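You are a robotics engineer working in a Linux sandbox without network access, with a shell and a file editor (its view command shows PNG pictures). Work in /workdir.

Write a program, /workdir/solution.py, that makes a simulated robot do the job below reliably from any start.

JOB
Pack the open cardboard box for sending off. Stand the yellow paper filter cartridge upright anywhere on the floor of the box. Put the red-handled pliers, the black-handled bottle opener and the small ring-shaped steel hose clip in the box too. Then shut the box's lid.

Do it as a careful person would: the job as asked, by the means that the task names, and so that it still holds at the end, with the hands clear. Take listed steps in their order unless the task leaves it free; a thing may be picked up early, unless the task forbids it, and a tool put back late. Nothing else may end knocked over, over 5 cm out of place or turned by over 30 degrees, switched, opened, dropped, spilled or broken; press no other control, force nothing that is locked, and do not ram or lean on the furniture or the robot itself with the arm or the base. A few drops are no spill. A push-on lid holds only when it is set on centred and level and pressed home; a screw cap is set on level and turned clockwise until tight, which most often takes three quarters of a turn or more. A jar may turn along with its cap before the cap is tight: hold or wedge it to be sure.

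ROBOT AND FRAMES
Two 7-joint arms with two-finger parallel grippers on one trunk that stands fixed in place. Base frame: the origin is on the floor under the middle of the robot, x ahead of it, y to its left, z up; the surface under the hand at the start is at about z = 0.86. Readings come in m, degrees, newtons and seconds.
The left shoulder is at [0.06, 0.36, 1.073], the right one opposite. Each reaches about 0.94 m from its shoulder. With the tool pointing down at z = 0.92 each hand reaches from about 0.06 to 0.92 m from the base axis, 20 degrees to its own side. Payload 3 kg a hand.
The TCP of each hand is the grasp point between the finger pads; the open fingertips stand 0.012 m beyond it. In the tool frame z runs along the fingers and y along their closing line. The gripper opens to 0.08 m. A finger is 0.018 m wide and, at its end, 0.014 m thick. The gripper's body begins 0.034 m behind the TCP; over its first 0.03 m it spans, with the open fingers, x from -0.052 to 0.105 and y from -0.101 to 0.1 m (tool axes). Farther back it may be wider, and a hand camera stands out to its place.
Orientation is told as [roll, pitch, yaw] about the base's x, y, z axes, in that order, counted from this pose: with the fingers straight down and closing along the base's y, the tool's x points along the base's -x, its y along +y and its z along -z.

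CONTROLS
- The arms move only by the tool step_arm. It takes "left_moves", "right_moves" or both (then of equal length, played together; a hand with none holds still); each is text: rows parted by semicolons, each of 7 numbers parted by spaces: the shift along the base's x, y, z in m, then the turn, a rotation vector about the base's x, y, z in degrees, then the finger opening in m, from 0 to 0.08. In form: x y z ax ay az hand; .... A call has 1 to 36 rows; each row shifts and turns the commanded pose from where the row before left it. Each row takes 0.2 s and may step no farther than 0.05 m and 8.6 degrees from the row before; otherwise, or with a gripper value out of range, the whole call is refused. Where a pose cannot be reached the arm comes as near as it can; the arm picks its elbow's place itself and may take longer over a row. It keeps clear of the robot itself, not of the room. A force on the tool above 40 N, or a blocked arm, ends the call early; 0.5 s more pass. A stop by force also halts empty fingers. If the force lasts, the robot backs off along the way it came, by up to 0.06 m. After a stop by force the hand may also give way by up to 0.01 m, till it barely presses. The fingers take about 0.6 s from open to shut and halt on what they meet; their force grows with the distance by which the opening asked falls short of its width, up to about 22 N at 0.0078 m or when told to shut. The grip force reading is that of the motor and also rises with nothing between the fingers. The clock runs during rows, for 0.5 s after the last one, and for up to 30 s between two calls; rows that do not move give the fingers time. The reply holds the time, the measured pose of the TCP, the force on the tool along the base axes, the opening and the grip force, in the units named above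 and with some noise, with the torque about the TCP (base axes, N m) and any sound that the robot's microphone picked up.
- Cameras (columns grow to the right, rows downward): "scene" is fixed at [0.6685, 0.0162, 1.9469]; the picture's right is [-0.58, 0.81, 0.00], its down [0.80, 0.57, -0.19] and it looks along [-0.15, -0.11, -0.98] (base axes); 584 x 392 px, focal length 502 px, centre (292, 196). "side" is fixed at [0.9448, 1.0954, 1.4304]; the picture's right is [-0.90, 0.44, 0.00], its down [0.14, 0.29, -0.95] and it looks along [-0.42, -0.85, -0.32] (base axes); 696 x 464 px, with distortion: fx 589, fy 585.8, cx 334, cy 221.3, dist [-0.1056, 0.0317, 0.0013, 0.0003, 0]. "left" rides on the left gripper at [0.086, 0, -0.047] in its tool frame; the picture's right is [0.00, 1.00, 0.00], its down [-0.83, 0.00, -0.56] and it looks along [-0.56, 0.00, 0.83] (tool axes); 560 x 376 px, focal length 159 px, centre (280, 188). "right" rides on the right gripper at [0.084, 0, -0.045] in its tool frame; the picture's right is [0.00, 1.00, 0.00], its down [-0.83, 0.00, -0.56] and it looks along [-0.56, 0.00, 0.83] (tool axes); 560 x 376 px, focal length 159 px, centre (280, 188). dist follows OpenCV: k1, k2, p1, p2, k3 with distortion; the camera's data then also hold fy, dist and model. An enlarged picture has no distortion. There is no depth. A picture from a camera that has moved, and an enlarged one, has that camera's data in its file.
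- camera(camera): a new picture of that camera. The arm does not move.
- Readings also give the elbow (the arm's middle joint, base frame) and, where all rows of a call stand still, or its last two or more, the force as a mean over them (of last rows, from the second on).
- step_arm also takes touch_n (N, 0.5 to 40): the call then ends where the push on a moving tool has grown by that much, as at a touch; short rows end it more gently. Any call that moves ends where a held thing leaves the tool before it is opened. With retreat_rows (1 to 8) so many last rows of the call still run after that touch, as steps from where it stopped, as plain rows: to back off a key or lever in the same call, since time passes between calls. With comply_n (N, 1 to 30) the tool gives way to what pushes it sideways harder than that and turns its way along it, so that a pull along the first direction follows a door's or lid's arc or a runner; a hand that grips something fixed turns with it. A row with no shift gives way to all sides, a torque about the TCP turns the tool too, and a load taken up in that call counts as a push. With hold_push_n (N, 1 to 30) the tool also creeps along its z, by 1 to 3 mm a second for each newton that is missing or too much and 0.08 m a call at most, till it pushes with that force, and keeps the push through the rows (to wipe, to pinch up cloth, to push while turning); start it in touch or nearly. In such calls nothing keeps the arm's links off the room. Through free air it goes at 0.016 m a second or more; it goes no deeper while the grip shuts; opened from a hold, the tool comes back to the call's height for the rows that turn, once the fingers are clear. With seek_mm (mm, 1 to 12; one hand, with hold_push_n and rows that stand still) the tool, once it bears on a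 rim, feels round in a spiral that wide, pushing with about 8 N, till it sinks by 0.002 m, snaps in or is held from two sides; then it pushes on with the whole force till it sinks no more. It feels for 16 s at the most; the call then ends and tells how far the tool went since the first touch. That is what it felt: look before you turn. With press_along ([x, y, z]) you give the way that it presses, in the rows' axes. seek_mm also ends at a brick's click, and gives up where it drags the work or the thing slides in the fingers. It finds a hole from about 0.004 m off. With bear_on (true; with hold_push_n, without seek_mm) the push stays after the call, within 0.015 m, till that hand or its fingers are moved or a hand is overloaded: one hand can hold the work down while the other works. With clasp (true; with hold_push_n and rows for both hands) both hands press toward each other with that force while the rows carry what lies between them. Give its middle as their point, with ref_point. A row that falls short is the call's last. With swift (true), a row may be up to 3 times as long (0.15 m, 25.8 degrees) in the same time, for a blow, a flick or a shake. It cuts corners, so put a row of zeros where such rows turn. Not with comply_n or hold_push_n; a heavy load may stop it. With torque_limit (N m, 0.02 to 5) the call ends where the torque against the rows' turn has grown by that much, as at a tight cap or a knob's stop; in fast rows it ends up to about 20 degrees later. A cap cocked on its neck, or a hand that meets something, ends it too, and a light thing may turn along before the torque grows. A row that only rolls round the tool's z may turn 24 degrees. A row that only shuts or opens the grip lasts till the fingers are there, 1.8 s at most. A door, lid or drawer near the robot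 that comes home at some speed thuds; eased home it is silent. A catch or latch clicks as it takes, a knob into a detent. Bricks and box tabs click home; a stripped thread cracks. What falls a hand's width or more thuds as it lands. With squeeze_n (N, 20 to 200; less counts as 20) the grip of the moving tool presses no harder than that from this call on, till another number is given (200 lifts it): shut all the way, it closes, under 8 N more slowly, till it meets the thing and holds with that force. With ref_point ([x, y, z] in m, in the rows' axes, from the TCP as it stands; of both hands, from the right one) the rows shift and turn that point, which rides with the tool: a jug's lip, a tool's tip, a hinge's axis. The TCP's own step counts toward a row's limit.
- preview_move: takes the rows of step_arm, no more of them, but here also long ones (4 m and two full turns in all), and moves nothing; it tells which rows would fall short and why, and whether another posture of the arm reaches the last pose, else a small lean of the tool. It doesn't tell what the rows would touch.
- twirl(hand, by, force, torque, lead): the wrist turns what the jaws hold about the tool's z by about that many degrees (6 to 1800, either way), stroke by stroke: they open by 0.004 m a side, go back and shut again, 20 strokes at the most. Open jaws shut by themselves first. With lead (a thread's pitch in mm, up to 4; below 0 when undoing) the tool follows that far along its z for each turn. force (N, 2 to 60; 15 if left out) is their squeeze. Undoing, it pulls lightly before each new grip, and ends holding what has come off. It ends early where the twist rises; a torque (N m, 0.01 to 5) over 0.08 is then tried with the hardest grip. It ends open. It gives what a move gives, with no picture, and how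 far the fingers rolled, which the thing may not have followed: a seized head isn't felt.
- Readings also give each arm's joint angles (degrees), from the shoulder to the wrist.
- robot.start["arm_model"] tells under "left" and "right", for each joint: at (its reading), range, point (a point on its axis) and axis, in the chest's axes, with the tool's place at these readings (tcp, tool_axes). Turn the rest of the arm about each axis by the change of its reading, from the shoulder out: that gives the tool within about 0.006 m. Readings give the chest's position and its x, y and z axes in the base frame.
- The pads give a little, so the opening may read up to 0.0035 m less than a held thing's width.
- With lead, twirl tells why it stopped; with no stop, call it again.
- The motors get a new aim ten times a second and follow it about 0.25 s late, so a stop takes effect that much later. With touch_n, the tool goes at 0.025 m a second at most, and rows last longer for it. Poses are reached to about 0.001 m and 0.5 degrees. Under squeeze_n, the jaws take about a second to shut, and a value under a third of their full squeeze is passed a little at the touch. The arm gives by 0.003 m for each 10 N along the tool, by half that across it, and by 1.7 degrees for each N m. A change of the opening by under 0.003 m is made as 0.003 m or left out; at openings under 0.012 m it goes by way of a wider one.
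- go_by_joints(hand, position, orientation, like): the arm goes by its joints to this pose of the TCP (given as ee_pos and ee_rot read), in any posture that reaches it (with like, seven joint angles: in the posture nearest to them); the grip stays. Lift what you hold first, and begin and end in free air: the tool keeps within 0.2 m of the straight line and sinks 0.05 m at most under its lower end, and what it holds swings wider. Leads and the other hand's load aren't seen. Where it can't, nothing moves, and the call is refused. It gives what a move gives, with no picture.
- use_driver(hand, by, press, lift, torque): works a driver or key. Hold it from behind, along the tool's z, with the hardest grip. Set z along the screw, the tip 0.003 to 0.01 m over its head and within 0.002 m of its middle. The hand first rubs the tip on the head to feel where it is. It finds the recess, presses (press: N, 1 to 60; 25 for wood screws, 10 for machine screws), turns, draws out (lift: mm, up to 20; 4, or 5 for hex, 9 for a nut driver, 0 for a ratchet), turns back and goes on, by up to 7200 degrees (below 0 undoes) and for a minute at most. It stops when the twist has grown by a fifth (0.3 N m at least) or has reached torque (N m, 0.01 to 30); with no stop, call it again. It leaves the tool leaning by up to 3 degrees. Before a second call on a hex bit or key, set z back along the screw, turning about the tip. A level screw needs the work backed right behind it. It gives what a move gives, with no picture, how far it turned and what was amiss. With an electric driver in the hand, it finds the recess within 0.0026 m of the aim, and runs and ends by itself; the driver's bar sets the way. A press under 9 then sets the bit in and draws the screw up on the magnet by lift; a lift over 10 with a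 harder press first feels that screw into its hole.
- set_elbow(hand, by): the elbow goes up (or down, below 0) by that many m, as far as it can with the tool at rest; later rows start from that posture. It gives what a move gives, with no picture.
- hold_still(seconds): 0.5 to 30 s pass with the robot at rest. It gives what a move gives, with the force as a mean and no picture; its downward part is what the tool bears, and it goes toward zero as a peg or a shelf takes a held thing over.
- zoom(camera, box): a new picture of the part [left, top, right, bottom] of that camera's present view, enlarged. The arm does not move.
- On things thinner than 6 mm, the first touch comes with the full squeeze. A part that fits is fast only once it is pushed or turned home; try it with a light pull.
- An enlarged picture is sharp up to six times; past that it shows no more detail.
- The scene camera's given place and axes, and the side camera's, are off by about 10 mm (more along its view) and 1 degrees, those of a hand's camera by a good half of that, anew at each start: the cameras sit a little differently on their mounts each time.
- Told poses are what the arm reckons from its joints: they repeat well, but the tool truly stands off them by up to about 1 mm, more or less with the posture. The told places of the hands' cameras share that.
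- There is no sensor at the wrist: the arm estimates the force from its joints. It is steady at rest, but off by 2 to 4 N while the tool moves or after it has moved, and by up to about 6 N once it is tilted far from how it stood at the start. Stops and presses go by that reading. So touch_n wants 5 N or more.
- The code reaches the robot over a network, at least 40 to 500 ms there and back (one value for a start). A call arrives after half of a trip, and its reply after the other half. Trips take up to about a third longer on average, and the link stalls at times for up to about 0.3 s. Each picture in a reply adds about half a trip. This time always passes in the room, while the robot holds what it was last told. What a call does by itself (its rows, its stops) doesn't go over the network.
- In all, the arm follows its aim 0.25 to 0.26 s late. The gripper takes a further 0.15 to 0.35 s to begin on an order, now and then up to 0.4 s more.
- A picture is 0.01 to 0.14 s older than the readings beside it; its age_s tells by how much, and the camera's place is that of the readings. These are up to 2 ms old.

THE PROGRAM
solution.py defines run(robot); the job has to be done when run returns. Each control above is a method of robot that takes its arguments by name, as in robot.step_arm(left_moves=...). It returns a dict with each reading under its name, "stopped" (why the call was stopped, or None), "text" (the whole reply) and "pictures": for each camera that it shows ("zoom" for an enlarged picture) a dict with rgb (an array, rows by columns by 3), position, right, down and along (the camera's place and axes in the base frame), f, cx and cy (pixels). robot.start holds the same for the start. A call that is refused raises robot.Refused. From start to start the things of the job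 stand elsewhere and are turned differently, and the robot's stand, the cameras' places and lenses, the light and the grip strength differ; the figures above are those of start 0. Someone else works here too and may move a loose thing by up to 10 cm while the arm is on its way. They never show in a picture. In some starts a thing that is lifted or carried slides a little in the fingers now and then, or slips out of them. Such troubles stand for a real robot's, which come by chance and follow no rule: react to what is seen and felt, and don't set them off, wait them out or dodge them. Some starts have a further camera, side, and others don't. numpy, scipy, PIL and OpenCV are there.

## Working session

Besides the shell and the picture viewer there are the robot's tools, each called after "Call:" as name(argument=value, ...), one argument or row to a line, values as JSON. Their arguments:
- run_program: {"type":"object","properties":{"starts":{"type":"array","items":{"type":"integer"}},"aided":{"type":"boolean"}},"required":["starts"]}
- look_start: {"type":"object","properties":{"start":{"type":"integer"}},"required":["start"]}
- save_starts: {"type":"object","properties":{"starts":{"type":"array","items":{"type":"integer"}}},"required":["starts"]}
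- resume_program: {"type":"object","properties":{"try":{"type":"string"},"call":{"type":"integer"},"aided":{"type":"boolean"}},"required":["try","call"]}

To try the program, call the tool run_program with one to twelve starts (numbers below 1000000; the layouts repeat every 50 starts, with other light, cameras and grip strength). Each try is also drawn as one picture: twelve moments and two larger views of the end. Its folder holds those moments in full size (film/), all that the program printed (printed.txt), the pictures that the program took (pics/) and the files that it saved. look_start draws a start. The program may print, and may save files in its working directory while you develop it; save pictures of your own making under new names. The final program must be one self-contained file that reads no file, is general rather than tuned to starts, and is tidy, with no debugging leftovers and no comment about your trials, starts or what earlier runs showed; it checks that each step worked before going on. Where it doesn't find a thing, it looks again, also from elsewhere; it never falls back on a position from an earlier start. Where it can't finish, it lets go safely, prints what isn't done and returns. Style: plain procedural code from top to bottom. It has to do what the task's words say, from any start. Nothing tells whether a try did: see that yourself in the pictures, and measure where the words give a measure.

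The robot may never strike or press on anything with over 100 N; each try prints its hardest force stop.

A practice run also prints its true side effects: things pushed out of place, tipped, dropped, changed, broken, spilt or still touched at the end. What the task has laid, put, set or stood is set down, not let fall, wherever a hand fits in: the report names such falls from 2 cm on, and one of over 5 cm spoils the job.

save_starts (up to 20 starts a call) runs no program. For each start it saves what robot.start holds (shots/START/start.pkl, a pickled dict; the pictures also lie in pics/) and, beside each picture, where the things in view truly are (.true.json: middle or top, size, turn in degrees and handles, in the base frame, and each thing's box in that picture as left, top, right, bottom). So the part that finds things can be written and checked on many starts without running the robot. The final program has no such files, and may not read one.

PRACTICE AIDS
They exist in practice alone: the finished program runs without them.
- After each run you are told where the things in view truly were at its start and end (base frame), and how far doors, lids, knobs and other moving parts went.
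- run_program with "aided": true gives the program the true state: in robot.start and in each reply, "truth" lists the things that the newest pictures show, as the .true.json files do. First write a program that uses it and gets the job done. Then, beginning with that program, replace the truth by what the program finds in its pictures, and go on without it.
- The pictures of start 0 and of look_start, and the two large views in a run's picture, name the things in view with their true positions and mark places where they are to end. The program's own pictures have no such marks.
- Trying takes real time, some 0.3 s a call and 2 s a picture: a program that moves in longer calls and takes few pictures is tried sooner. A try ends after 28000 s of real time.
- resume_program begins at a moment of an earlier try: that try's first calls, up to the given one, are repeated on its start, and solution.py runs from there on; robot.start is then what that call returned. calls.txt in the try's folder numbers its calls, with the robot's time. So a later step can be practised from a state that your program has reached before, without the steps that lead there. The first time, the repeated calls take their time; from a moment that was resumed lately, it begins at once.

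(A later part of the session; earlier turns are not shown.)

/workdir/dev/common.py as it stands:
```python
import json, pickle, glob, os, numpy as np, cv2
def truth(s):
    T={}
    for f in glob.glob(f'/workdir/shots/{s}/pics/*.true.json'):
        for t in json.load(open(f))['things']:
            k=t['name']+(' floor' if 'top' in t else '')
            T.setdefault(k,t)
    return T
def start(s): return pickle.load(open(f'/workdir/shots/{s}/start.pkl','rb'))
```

View /workdir/dev/m0.png

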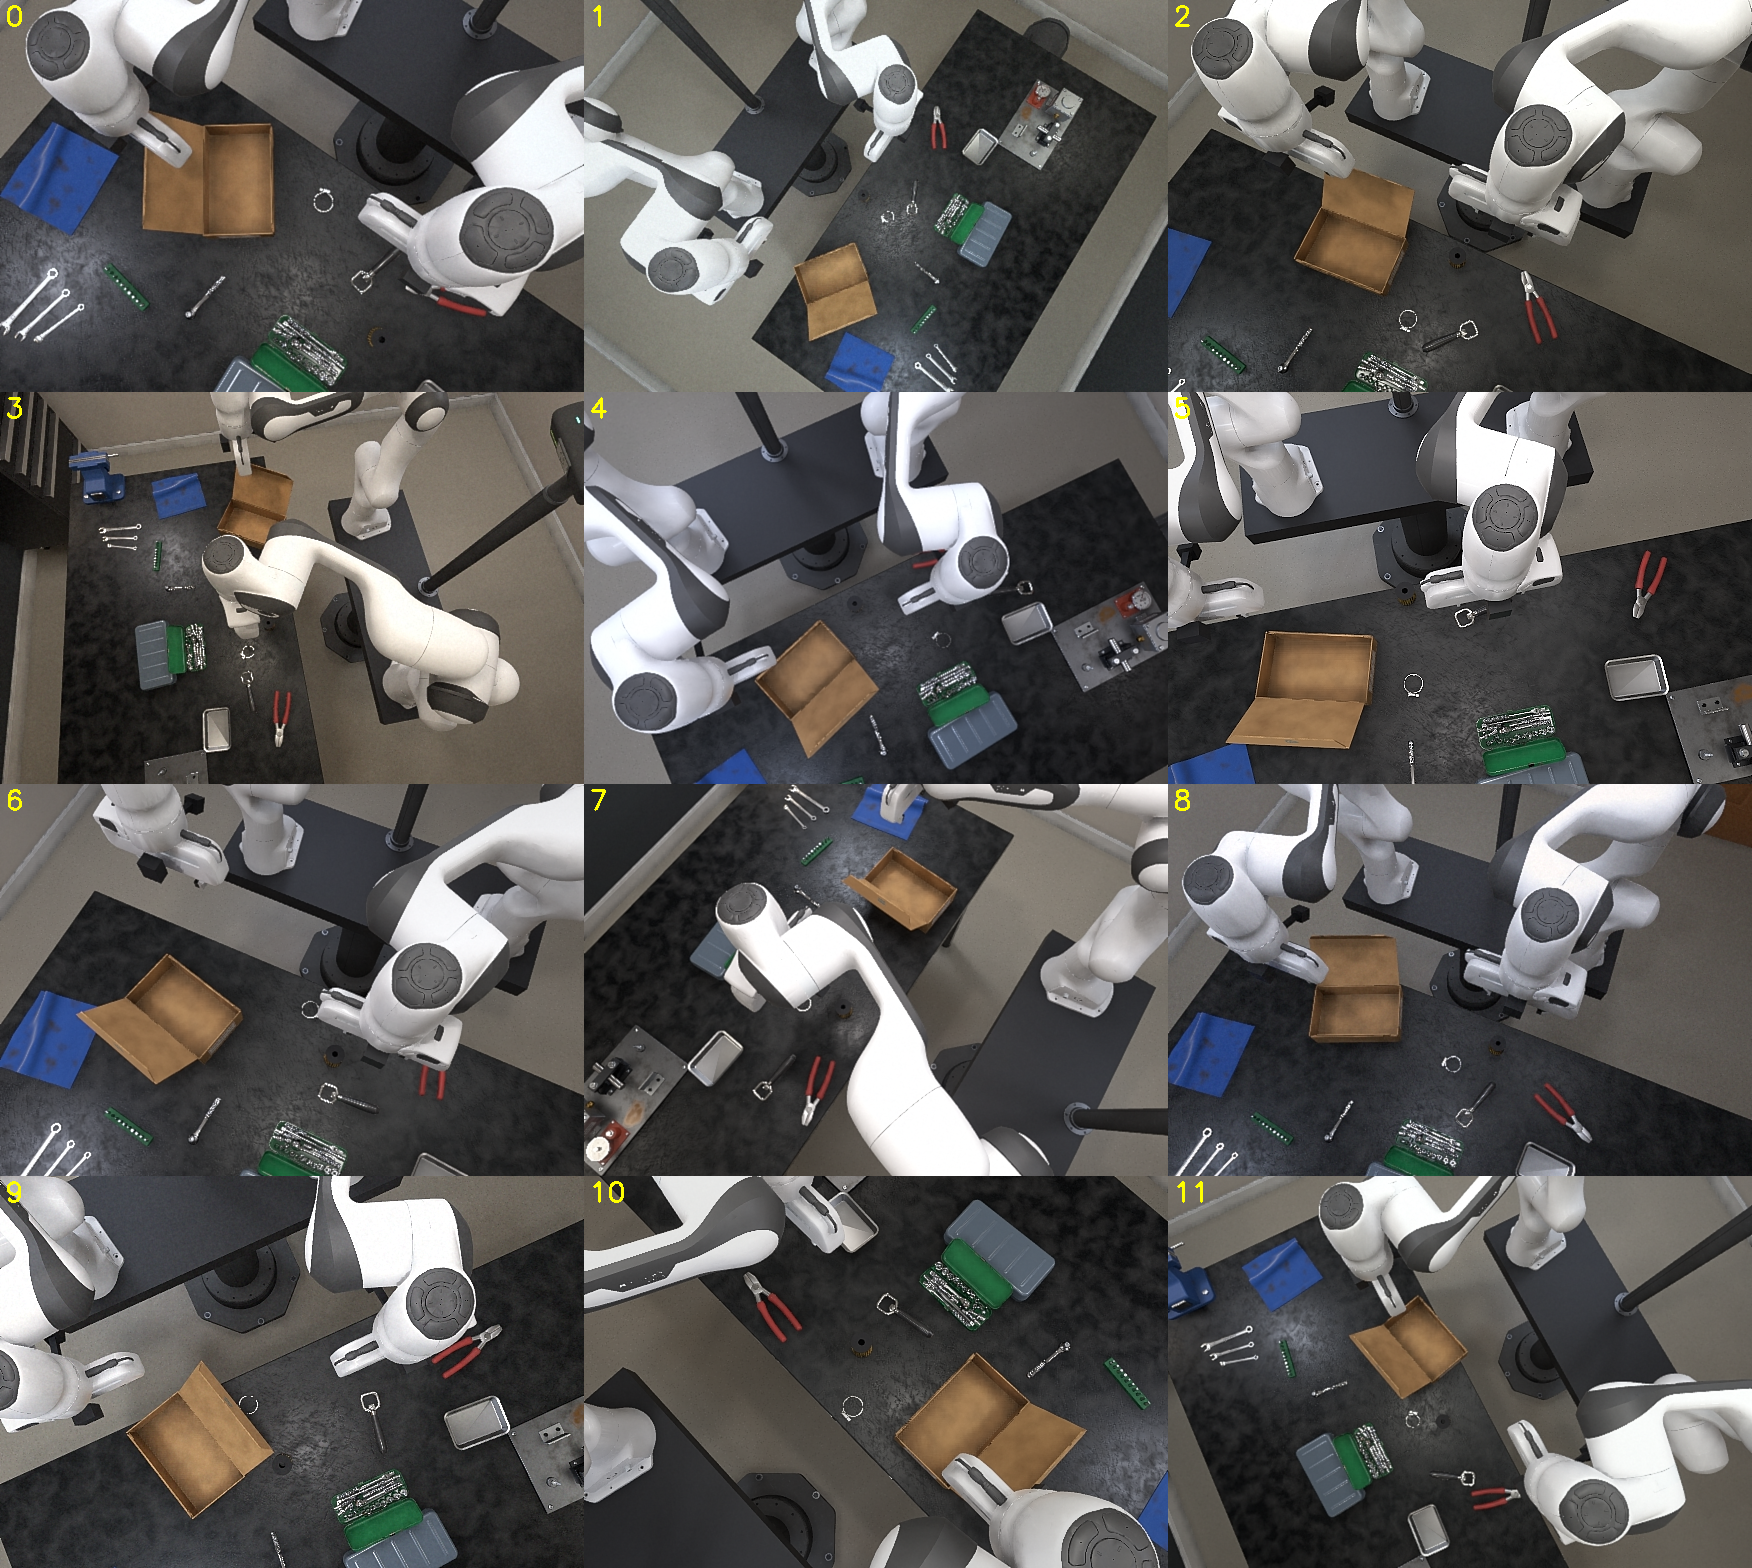

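```bash
cd /workdir/dev; python3 -c "
from common import *
ims=[]
for s in range(0,9):
    im=start(s)['pictures']['side']['rgb'][:,:,::-1].copy(); im=cv2.resize(im,(584,392)); cv2.putText(im,str(s),(5,25),0,0.9,(0,255,255),2); ims.append(im)
cv2.imwrite(f'/workdir/dev/m2.png',np.vstack([np.hstack(ims[i:i+3]) for i in range(0,9,3)]))
ims=[]
for s in range(1,7):
  for c in ['right','left']:
    im=start(s)['pictures'][c]['rgb'][:,:,::-1].copy(); cv2.putText(im,str(s)+c,(5,25),0,0.9,(0,255,255),2); ims.append(im)
cv2.imwrite(f'/workdir/dev/m3.png',np.vstack([np.hstack(ims[i:i+3]) for i in range(0,12,3)]))
"
```

```text
(no output)
```

View /workdir/dev/m2.png

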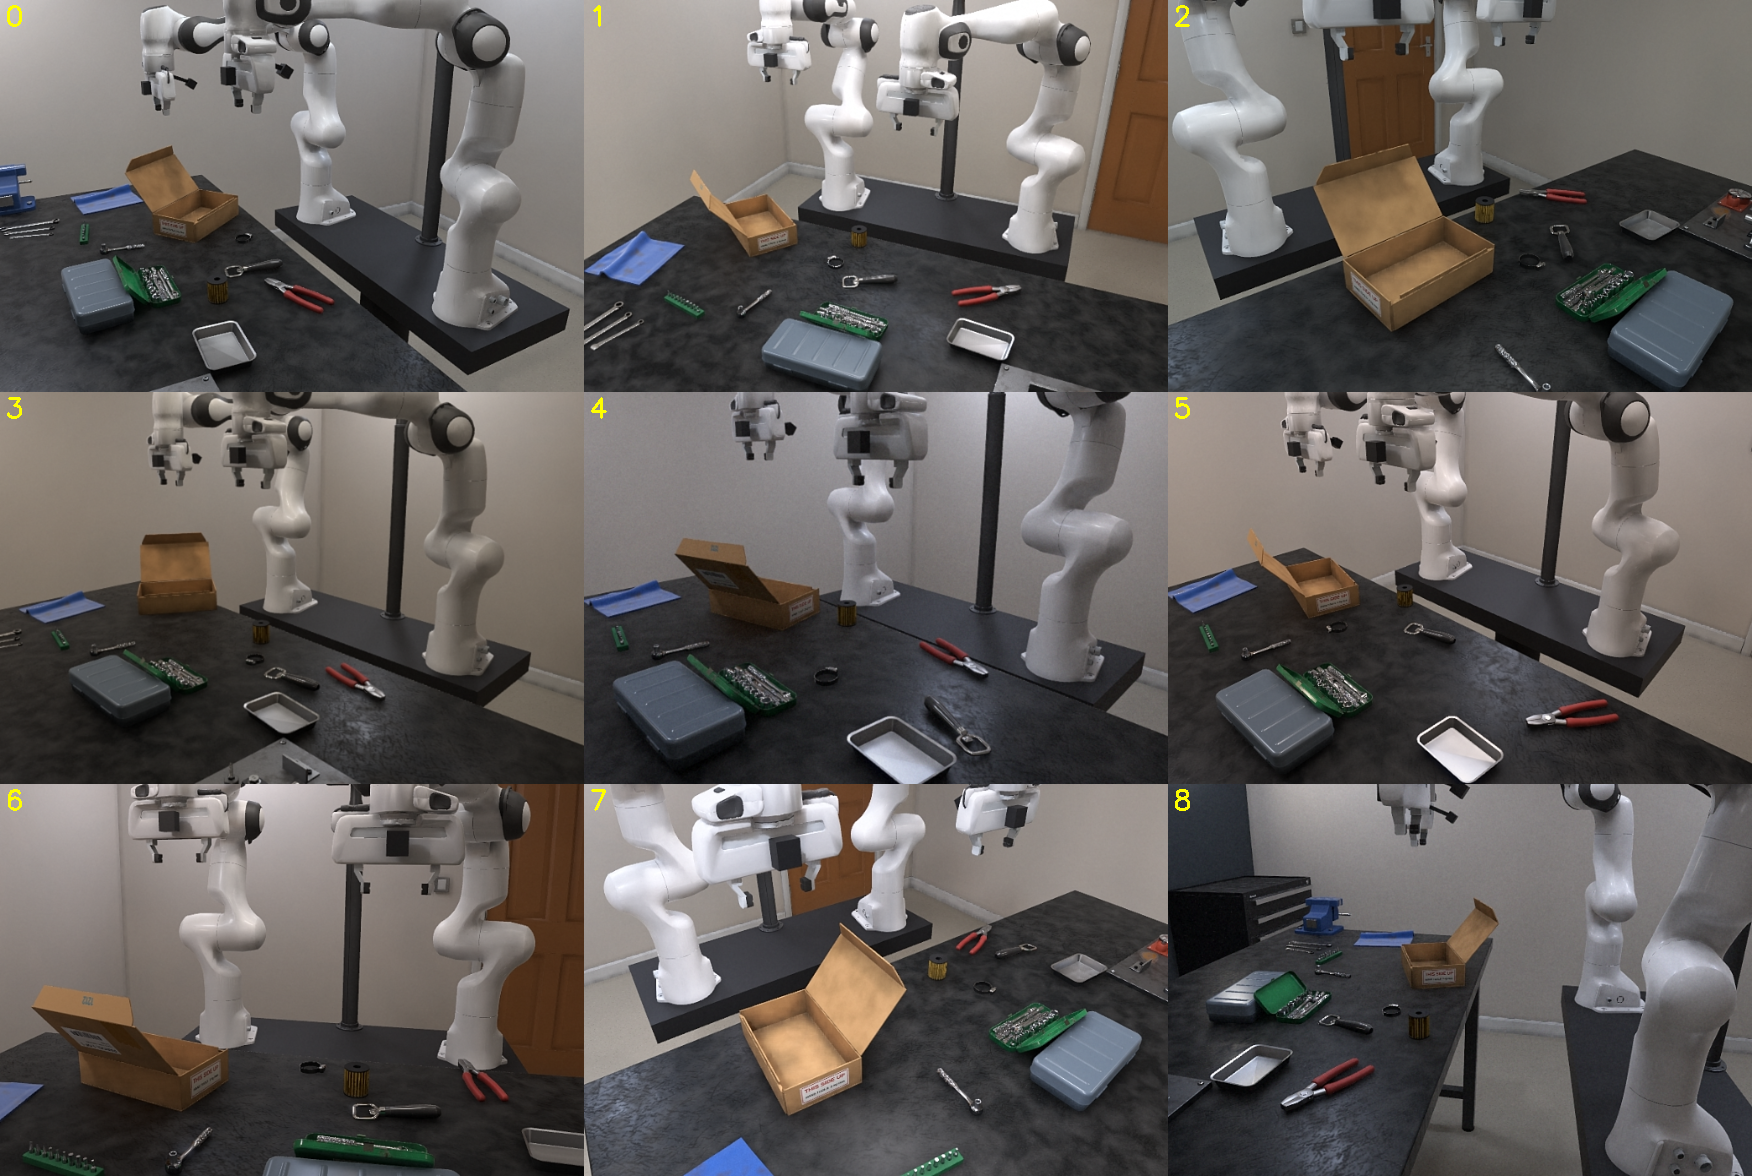

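View /workdir/dev/m3.png

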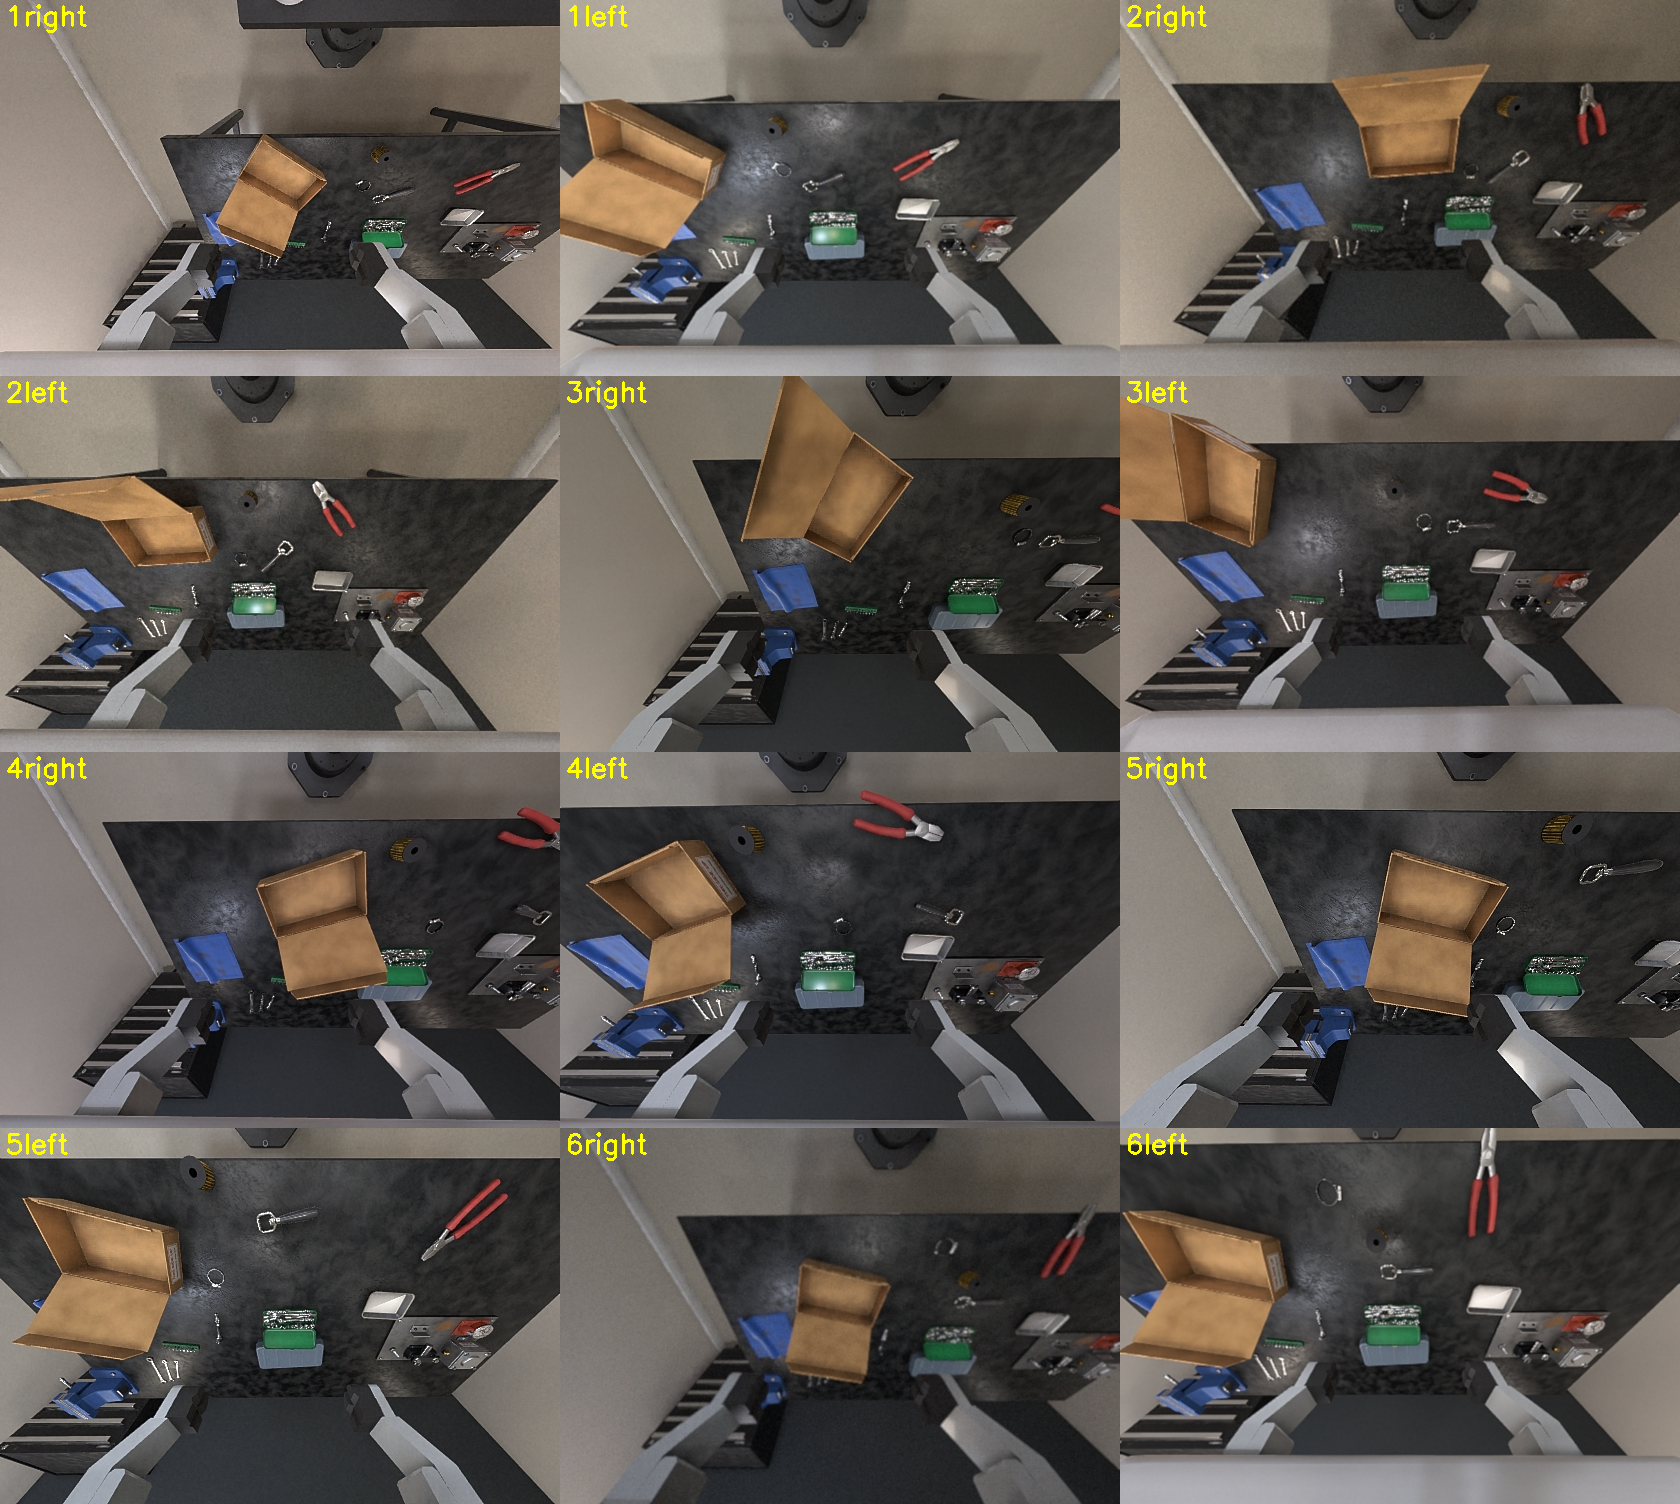

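```bash
cd /workdir; cat > solution.py <<'E'
import numpy as np, cv2, time, os, sys
def run(robot):
    print(os.getcwd(), sys.version, os.cpu_count())
    T={}
    for t in robot.start['truth']:
        T[t['name']]=t
    print(type(robot.start['truth']), robot.start['truth'][:2])
    p=robot.start['pictures']['side']
    def proj(p,X):
        d=np.array(X)-p['position']; z=d@p['along']
        return np.array([p['cx']+p['f']*(d@p['right'])/z,p['cy']+p['f']*(d@p['down'])/z])
    for cam in ['side','right','scene']:
        p=robot.start['pictures'][cam]
        for n,h in [('cardboard box lid',100),('cardboard box front flap',60),('cardboard box tuck flap',60)]:
            u,v=proj(p,T[n]['centre'])
            try:
                t0=time.time()
                r=robot.zoom(camera=cam,box=[int(u-h),int(v-h*.67),int(u+h),int(v+h*.67)])
                z=r['pictures']['zoom']
                print(cam,n,time.time()-t0,r.get('time_s'),{k:(v.shape if k=='rgb' else v) for k,v in z.items()})
            except robot.Refused as e: print('refused',e)
    print(r.keys()); print(r['text'])
    r=robot.step_arm(left_moves='0 0 -0.02 0 0 0 0.08')
    print(r.keys(), r['pictures'].keys()); print(r['text'])
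    r=robot.preview_move(left_moves='0 -0.5 -0.3 0 0 0 0.08; 0 0 0 0 0 170 0.08; 0.3 -0.3 0 0 0 0 0.08')
    print(r.keys()); print(r['text'])
    r=robot.camera(camera='left')
    print(r.keys()); print(r['text'])
    r=robot.hold_still(seconds=0.5)
    print(r.keys()); print(r['text'])
E
```

```text
(no output)
```

Call:
run_program(
  starts=[2,6],
  aided=true,
)

```text
start 2: the program ran to its end; ended at 8 s after 13 calls; force stops 0; side effects: none; picture: runs/003_start2/film.png
truly, at the start (base frame, m): new filter element middle [0.479, 0.069, 0.885], turned 36.0 degrees; cardboard box top [0.576, -0.176, 0.862], turned 94.0 degrees; pliers middle [0.496, 0.298, 0.868], turned -138.0 degrees; bottle opener middle [0.66, 0.134, 0.872], turned 137.0 degrees; hose clip middle [0.668, 0.023, 0.866], turned 94.0 degrees; cardboard box lid middle [0.46, -0.185, 0.977], turned to 130.1 degrees (shut 0.0, open 170.0); cardboard box tuck flap middle [0.422, -0.19, 1.048], turned to 59.0 degrees (shut 0.0, open 100.0); cardboard box middle [0.576, -0.176, 0.891], turned 94.0 degrees; cardboard box front flap middle [0.649, -0.17, 0.89], turned to 0.0 degrees (shut 0.0, open 88.0)
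truly, at the end (base frame, m): new filter element middle [0.479, 0.069, 0.885], turned 36.0 degrees; cardboard box top [0.576, -0.176, 0.862], turned 94.0 degrees; pliers middle [0.496, 0.298, 0.868], turned -138.0 degrees; bottle opener middle [0.66, 0.134, 0.872], turned 137.0 degrees; hose clip middle [0.668, 0.023, 0.866], turned 94.0 degrees; cardboard box lid middle [0.46, -0.185, 0.977], turned to 130.1 degrees (shut 0.0, open 170.0); cardboard box tuck flap middle [0.422, -0.19, 1.048], turned to 59.0 degrees (shut 0.0, open 100.0); cardboard box middle [0.576, -0.176, 0.891], turned 94.0 degrees; cardboard box front flap middle [0.649, -0.17, 0.89], turned to 0.0 degrees (shut 0.0, open 88.0)
truly, parts that move: cardboard box lid turns from 0 (shut) to 170 (open) degrees: 130.1 at the start, 130.1 to 130.1 on the way, 130.1 at the end; cardboard box tuck flap turns from 0 (shut) to 100 (open) degrees: 59 at the start, 59 to 59 on the way, 59 at the end; cardboard box front flap turns from 0 (shut) to 88 (open) degrees: 0 at the start, 0 to 0 on the way, 0 at the end
rce', 'right_wrist_torque', 'right_opening', 'right_grasp_force', 'right_joint angles', 'right_elbow', "left joints allow a turn about the tool's z of", 'chest position', 'chest axes', 'truth', 'pictures']) dict_keys([])
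time_s: 5.6
left_ee_pos: [0.4606, 0.1519, 1.2425]
left_ee_rot: [0.0, 0.0, 0.0]
left_contact_force: [-0.8, -1.0, -0.4]
left_wrist_torque: [0.04, -0.06, 0.15]
left_opening: 0.08
left_grasp_force: 0.1
left_joint angles: [16.1, -19.5, 9.4, 113.8, 3.1, 85.4, 24.6]
left_elbow: [0.0291, 0.3551, 1.3978]
right_ee_pos: [0.5088, -0.2069, 1.2663]
right_ee_rot: [0.0, 0.0, 0.0]
right_contact_force: [-0.1, 0.4, 0.0]
right_wrist_torque: [0.02, -0.05, -0.04]
right_opening: 0.08
right_grasp_force: 0.1
right_joint angles: [7.4, -14.8, 9.7, 105.8, 2.5, 88.7, 16.7]
right_elbow: [0.0561, -0.3472, 1.399]
left joints allow a turn about the tool's z of: [240.0, -100.0]
chest position: [-0.0002, 0.0002, 1.0731]
chest axes: [[1.0, 0.0, 0.0002], [0.0, 1.0, 0.0], [-0.0002, 0.0, 1.0]]
dict_keys(['stopped', 'text', 'left hand would fall short', 'truth', 'pictures'])
left hand would fall short: row 1, 2, 3 (row 1: the arm would meet the other arm; short by 0.322 m and 0.0 degrees; no clear posture reaches the last pose from here)
dict_keys(['stopped', 'text', 'taken', 'truth', 'pictures'])
taken
dict_keys(['stopped', 'text', 'time_s', 'left_ee_pos', 'left_ee_rot', 'left_contact_force', 'left_mean force', 'left_wrist_torque', 'left_opening', 'left_grasp_force', 'left_joint angles', 'left_elbow', 'right_ee_pos', 'right_ee_rot', 'right_contact_force', 'right_mean force', 'right_wrist_torque', 'right_opening', 'right_grasp_force', 'right_joint angles', 'right_elbow', 'chest position', 'chest axes', 'truth', 'pictures'])
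time_s: 7.9
left_ee_pos: [0.4606, 0.152, 1.2425]
left_ee_rot: [0.0, 0.0, 0.0]
left_contact_force: [-0.4, -0.8, -0.8]
left_mean force: [-0.4, -0.82, -0.78]
left_wrist_torque: [-0.05, -0.02, 0.19]
left_opening: 0.08
left_grasp_force: 0.1
left_joint angles: [16.1, -19.5, 9.4, 113.9, 3.1, 85.4, 24.6]
left_elbow: [0.0291, 0.3551, 1.3978]
right_ee_pos: [0.509, -0.2068, 1.2663]
right_ee_rot: [0.0, 0.0, 0.0]
right_contact_force: [0.0, 0.2, -0.1]
right_mean force: [0.0, 0.25, -0.05]
right_wrist_torque: [0.02, -0.06, -0.02]
right_opening: 0.08
right_grasp_force: 0.1
right_joint angles: [7.4, -14.8, 9.7, 105.8, 2.5, 88.7, 16.7]
right_elbow: [0.0559, -0.346, 1.3989]
chest position: [-0.0001, 0.0002, 1.0731]
chest axes: [[1.0, 0.0, 0.0], [0.0, 1.0, 0.0], [0.0, 0.0, 1.0]]

start 6: the program ran to its end; ended at 4 s after 13 calls; force stops 0; side effects: none; picture: runs/003_start6/film.png
truly, at the start (base frame, m): new filter element middle [0.59, 0.073, 0.885], turned -155.0 degrees; cardboard box top [0.631, -0.296, 0.862], turned -104.0 degrees; pliers middle [0.497, 0.3, 0.868], turned -169.0 degrees; bottle opener middle [0.666, 0.143, 0.872], turned -85.0 degrees; hose clip middle [0.505, -0.019, 0.866], turned 171.0 degrees; cardboard box lid middle [0.744, -0.324, 0.977], turned to 130.1 degrees (shut 0.0, open 170.0); cardboard box tuck flap middle [0.782, -0.331, 1.048], turned to 59.0 degrees (shut 0.0, open 100.0); cardboard box front flap middle [0.56, -0.279, 0.89], turned to 0.0 degrees (shut 0.0, open 88.0); breaker bar middle [0.775, 0.096, 0.867], turned 89.0 degrees; breaker bar head middle [0.776, 0.161, 0.866], turned to -0.0 degrees (shut 0.0, open 90.0); long extension bar middle [0.785, 0.104, 0.866], turned -174.0 degrees; medium extension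 bar middle [0.795, 0.125, 0.866], turned 163.0 degrees; ratchet middle [0.804, 0.119, 0.871], turned -89.0 degrees; socket tin middle [0.798, 0.1, 0.869], turned -90.0 degrees; short extension bar middle [0.793, 0.043, 0.867], turned 4.0 degrees; 11 mm socket middle [0.821, 0.136, 0.873], turned -55.0 degrees
truly, at the end (base frame, m): new filter element middle [0.59, 0.073, 0.885], turned -155.0 degrees; cardboard box top [0.631, -0.296, 0.862], turned -104.0 degrees; pliers middle [0.497, 0.3, 0.868], turned -169.0 degrees; bottle opener middle [0.666, 0.143, 0.872], turned -85.0 degrees; hose clip middle [0.505, -0.019, 0.866], turned 171.0 degrees; cardboard box lid middle [0.744, -0.324, 0.977], turned to 130.1 degrees (shut 0.0, open 170.0); cardboard box tuck flap middle [0.782, -0.331, 1.048], turned to 59.0 degrees (shut 0.0, open 100.0); breaker bar middle [0.775, 0.096, 0.867], turned 89.0 degrees; breaker bar head middle [0.776, 0.161, 0.866], turned to -0.0 degrees (shut 0.0, open 90.0); long extension bar middle [0.785, 0.104, 0.866], turned -174.0 degrees; medium extension bar middle [0.795, 0.125, 0.866], turned 163.0 degrees; ratchet middle [0.804, 0.119, 0.871], turned -89.0 degrees; socket tin middle [0.798, 0.1, 0.869], turned -90.0 degrees; short extension bar middle [0.793, 0.043, 0.867], turned 4.0 degrees; cardboard box front flap middle [0.56, -0.279, 0.89], turned to 0.0 degrees (shut 0.0, open 88.0); 11 mm socket middle [0.821, 0.136, 0.873], turned -55.0 degrees
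truly, parts that move: cardboard box lid turns from 0 (shut) to 170 (open) degrees: 130.1 at the start, 130.1 to 130.1 on the way, 130.1 at the end; cardboard box tuck flap turns from 0 (shut) to 100 (open) degrees: 59 at the start, 59 to 59 on the way, 59 at the end; cardboard box front flap turns from 0 (shut) to 88 (open) degrees: 0 at the start, 0 to 0 on the way, 0 at the end; breaker bar head turns from 0 (shut) to 90 (open) degrees: -0 at the start, -0 to -0 on the way, -0 at the end
ight_contact_force', 'right_wrist_torque', 'right_opening', 'right_grasp_force', 'right_joint angles', 'right_elbow', "left joints allow a turn about the tool's z of", 'chest position', 'chest axes', 'truth', 'pictures']) dict_keys([])
time_s: 2.9
left_ee_pos: [0.6114, 0.1235, 1.2023]
left_ee_rot: [-0.1, 0.0, -0.1]
left_contact_force: [-0.7, -1.1, 0.0]
left_wrist_torque: [-0.01, -0.12, 0.07]
left_opening: 0.0799
left_grasp_force: 0.0
left_joint angles: [18.4, 7.1, 5.2, 90.2, -0.6, 82.7, 23.6]
left_elbow: [0.1719, 0.3151, 1.376]
right_ee_pos: [0.493, -0.2937, 1.275]
right_ee_rot: [0.0, 0.0, -0.2]
right_contact_force: [0.1, 0.0, -0.2]
right_wrist_torque: [-0.02, 0.03, 0.0]
right_opening: 0.0799
right_grasp_force: 0.1
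right_joint angles: [2.7, -20.6, 4.7, 110.2, 1.7, 90.3, 7.3]
right_elbow: [0.0261, -0.3552, 1.398]
left joints allow a turn about the tool's z of: [230.0, -90.0]
chest position: [-0.0001, 0.0001, 1.0731]
chest axes: [[1.0, 0.0, 0.0001], [0.0, 1.0, 0.0], [-0.0001, 0.0, 1.0]]
dict_keys(['stopped', 'text', 'left hand would fall short', 'truth', 'pictures'])
left hand would fall short: row 1, 2, 3 (row 1: the arm is stretched; short by 0.19 m and 0.0 degrees; no clear posture reaches the last pose from here)
dict_keys(['stopped', 'text', 'taken', 'truth', 'pictures'])
taken
dict_keys(['stopped', 'text', 'time_s', 'left_ee_pos', 'left_ee_rot', 'left_contact_force', 'left_mean force', 'left_wrist_torque', 'left_opening', 'left_grasp_force', 'left_joint angles', 'left_elbow', 'right_ee_pos', 'right_ee_rot', 'right_contact_force', 'right_mean force', 'right_wrist_torque', 'right_opening', 'right_grasp_force', 'right_joint angles', 'right_elbow', 'chest position', 'chest axes', 'truth', 'pictures'])
time_s: 4.4
left_ee_pos: [0.6114, 0.1236, 1.2022]
left_ee_rot: [0.0, 0.1, -0.1]
left_contact_force: [-0.5, -1.1, -0.2]
left_mean force: [-0.53, -1.11, -0.24]
left_wrist_torque: [-0.01, -0.1, 0.06]
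left_opening: 0.0799
left_grasp_force: 0.1
left_joint angles: [18.4, 7.1, 5.2, 90.2, -0.6, 82.7, 23.6]
left_elbow: [0.1719, 0.3151, 1.376]
right_ee_pos: [0.4931, -0.2936, 1.275]
right_ee_rot: [0.0, 0.0, -0.2]
right_contact_force: [0.1, 0.0, -0.3]
right_mean force: [0.18, -0.04, -0.24]
right_wrist_torque: [-0.01, 0.02, 0.0]
right_opening: 0.0799
right_grasp_force: 0.0
right_joint angles: [2.7, -20.6, 4.7, 110.2, 1.7, 90.3, 7.3]
right_elbow: [0.0261, -0.3552, 1.398]
chest position: [-0.0, 0.0001, 1.0731]
chest axes: [[1.0, 0.0, 0.0], [0.0, 1.0, 0.0], [0.0, 0.0, 1.0]]
```

```bash
cd /workdir; ls runs runs/003_start2 runs/003_start2/pics runs/003_start2/film; cat runs/003_start2/calls.txt; head -c 3000 runs/003_start2/printed.txt
```

```text
runs:
003_start2
003_start6

runs/003_start2:
calls.txt
film
film.png
pics
printed.txt
solution.py

runs/003_start2/film:
00_0s.png
01_0s.png
02_0s.png
03_6s.png
04_6s.png
05_6s.png
06_6s.png
07_6s.png
08_6s.png
09_8s.png
10_8s.png
11_8s.png

runs/003_start2/pics:
000_left.json
000_left.png
000_right.json
000_right.png
000_scene.json
000_scene.png
000_side.json
000_side.png
001_zoom.json
001_zoom.png
002_zoom.json
002_zoom.png
003_zoom.json
003_zoom.png
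004_zoom.json
004_zoom.png
005_zoom.json
005_zoom.png
006_zoom.json
006_zoom.png
007_zoom.json
007_zoom.png
008_zoom.json
008_zoom.png
009_zoom.json
009_zoom.png
013_left.json
013_left.png
1 0.2 s zoom
2 0.8 s zoom
3 1.3 s zoom
4 1.8 s zoom
5 2.3 s zoom
6 2.8 s zoom
7 3.3 s zoom
8 3.8 s zoom
9 4.4 s zoom
10 5.6 s step_arm
11 6.0 s preview_move
12 6.3 s camera
13 7.9 s hold_still
/workdir/runs/003_start2 3.13.15 (main, Aug  5 2026, 12:25:43) [GCC 15.3.0] 2
<class 'list'> [{'name': 'new filter element', 'centre': [0.479, 0.069, 0.885], 'size': [0.044, 0.044, 0.05], 'yaw': 36.0, 'tilt': 0, 'foot_top_z': [0.86, 0.91]}, {'name': 'cardboard box', 'top': [0.576, -0.176, 0.862], 'size': [0.23, 0.132], 'yaw': 94.0}]
side cardboard box lid 0.9986293315887451 None {'position': array([ 1.0781, -0.5119,  1.3383]), 'right': array([0.6178, 0.7863, 0.    ]), 'down': array([ 0.332 , -0.2608, -0.9065]), 'along': array([-0.7128,  0.5601, -0.4222]), 'f': 1608.5, 'cx': 614.7, 'cy': 152.1, 'age_s': 0.067, 'rgb': (460, 696, 3)}
side cardboard box front flap 1.1227729320526123 None {'position': array([ 1.0781, -0.5119,  1.3383]), 'right': array([0.6178, 0.7863, 0.    ]), 'down': array([ 0.332 , -0.2608, -0.9065]), 'along': array([-0.7128,  0.5601, -0.4222]), 'f': 2681.4, 'cx': 336.6, 'cy': -460.3, 'age_s': 0.061, 'rgb': (460, 696, 3)}
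side cardboard box tuck flap 0.926994800567627 None {'position': array([ 1.0781, -0.5119,  1.3383]), 'right': array([0.6178, 0.7863, 0.    ]), 'down': array([ 0.332 , -0.2608, -0.9065]), 'along': array([-0.7128,  0.5601, -0.4222]), 'f': 2705.5, 'cx': 889.8, 'cy': 370.0, 'age_s': 0.092, 'rgb': (460, 696, 3)}
right cardboard box lid 0.8896372318267822 None {'position': array([ 0.4234, -0.2074,  1.3136]), 'right': array([6.e-04, 1.e+00, 3.e-04]), 'down': array([ 8.281e-01, -7.000e-04,  5.608e-01]), 'along': array([ 5.608e-01, -1.000e-04, -8.281e-01]), 'f': 444.1, 'cx': 249.2, 'cy': 423.2, 'age_s': 0.055, 'rgb': (376, 560, 3)}
right cardboard box front flap 0.7675225734710693 None {'position': array([ 0.4234, -0.2074,  1.3136]), 'right': array([6.e-04, 1.e+00, 3.e-04]), 'down': array([ 8.280e-01, -7.000e-04,  5.607e-01]), 'along': array([ 5.607e-01, -1.000e-04, -8.281e-01]), 'f': 736.3, 'cx': 224.3, 'cy': 269.2, 'age_s': 0.043, 'rgb': (376, 560, 3)}
right cardboard box tuck flap 0.7943599224090576 None {'position': array([ 0.4234, -0.2074,  1.3136]), 'right': array([6.e-04, 1.e+00, 3.e-04]), 'down': array([ 8.281e-01, -7.000e-04,  5.608e-01]), 'along': array([ 5.608e-01, -1.000e-04, -8.281e-01]), 'f': 740.2, 'cx': 224.0, 'cy': 696.7, 'age_s': 0.041, 'rgb': (376, 560, 3)}
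scene cardboard box lid 0.9337658882141113 None {'position': array([0.6894, 0.1689, 1.9058]), 'right': array([-0.4365,  0.8997,  0.    ]), 'down': array([ 0.836 ,  0.4056, -0.3696]), 'along': array([-0.3326, -0.1613, -0.9292]), 'f': 1204.0, 'cx': 557.7, 'cy': 187.2, 'age_s': 0.058, 'rgb': (392, 584, 3)}
scene cardboard box front flap 0.887371301651001 None {'position': array([0.6894, 0.1689, 1.9058]), 'right': array([-0.4365,  0.8997,  0.    ]), 'down': array([ 0.836 ,  0.4056, -0.3696]), 'along': array([-0.3326, -0.1613, -0.9292]), 'f': 1995.5, 'cx': 863.1, 'cy': -203.3, 'age_s': 0.089, 'rgb': (392, 584, 3)}
scene cardboard box tuck flap 1.0043151378631592 None {'position': array([0.6894, 0.1689, 1.9058]), 'right': array([-0.4365,  0.8997,  0.    ]),
```

```bash
cd /workdir; cat > dev/mont.py <<'E'
#!/usr/bin/env python3
# usage: mont.py out cols width files...
import sys, cv2, numpy as np, os
out, cols, w = sys.argv[1], int(sys.argv[2]), int(sys.argv[3])
ims=[]
for f in sys.argv[4:]:
    im=cv2.imread(f)
    if im is None: continue
    h=int(w*0.672)
    s=min(w/im.shape[1],h/im.shape[0]); im=cv2.resize(im,(int(im.shape[1]*s),int(im.shape[0]*s)),interpolation=cv2.INTER_AREA)
    c=np.zeros((h,w,3),np.uint8); c[:im.shape[0],:im.shape[1]]=im
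    p=f.split('/'); lab=os.path.basename(f)[:-4]
    r=[x for x in p if '_start' in x]
    cv2.putText(c,(r[0]+' ' if r else '')+lab,(3,14),0,0.45,(0,255,255),1); ims.append(c)
while len(ims)%cols: ims.append(ims[0]*0)
cv2.imwrite(out,np.vstack([np.hstack(ims[i:i+cols]) for i in range(0,len(ims),cols)]))
E
chmod +x dev/mont.py; dev/mont.py dev/m.png 3 600 runs/003_start2/pics/00[1-6]_zoom.png runs/003_start6/pics/00[1-6]_zoom.png
```

```text
(no output)
```

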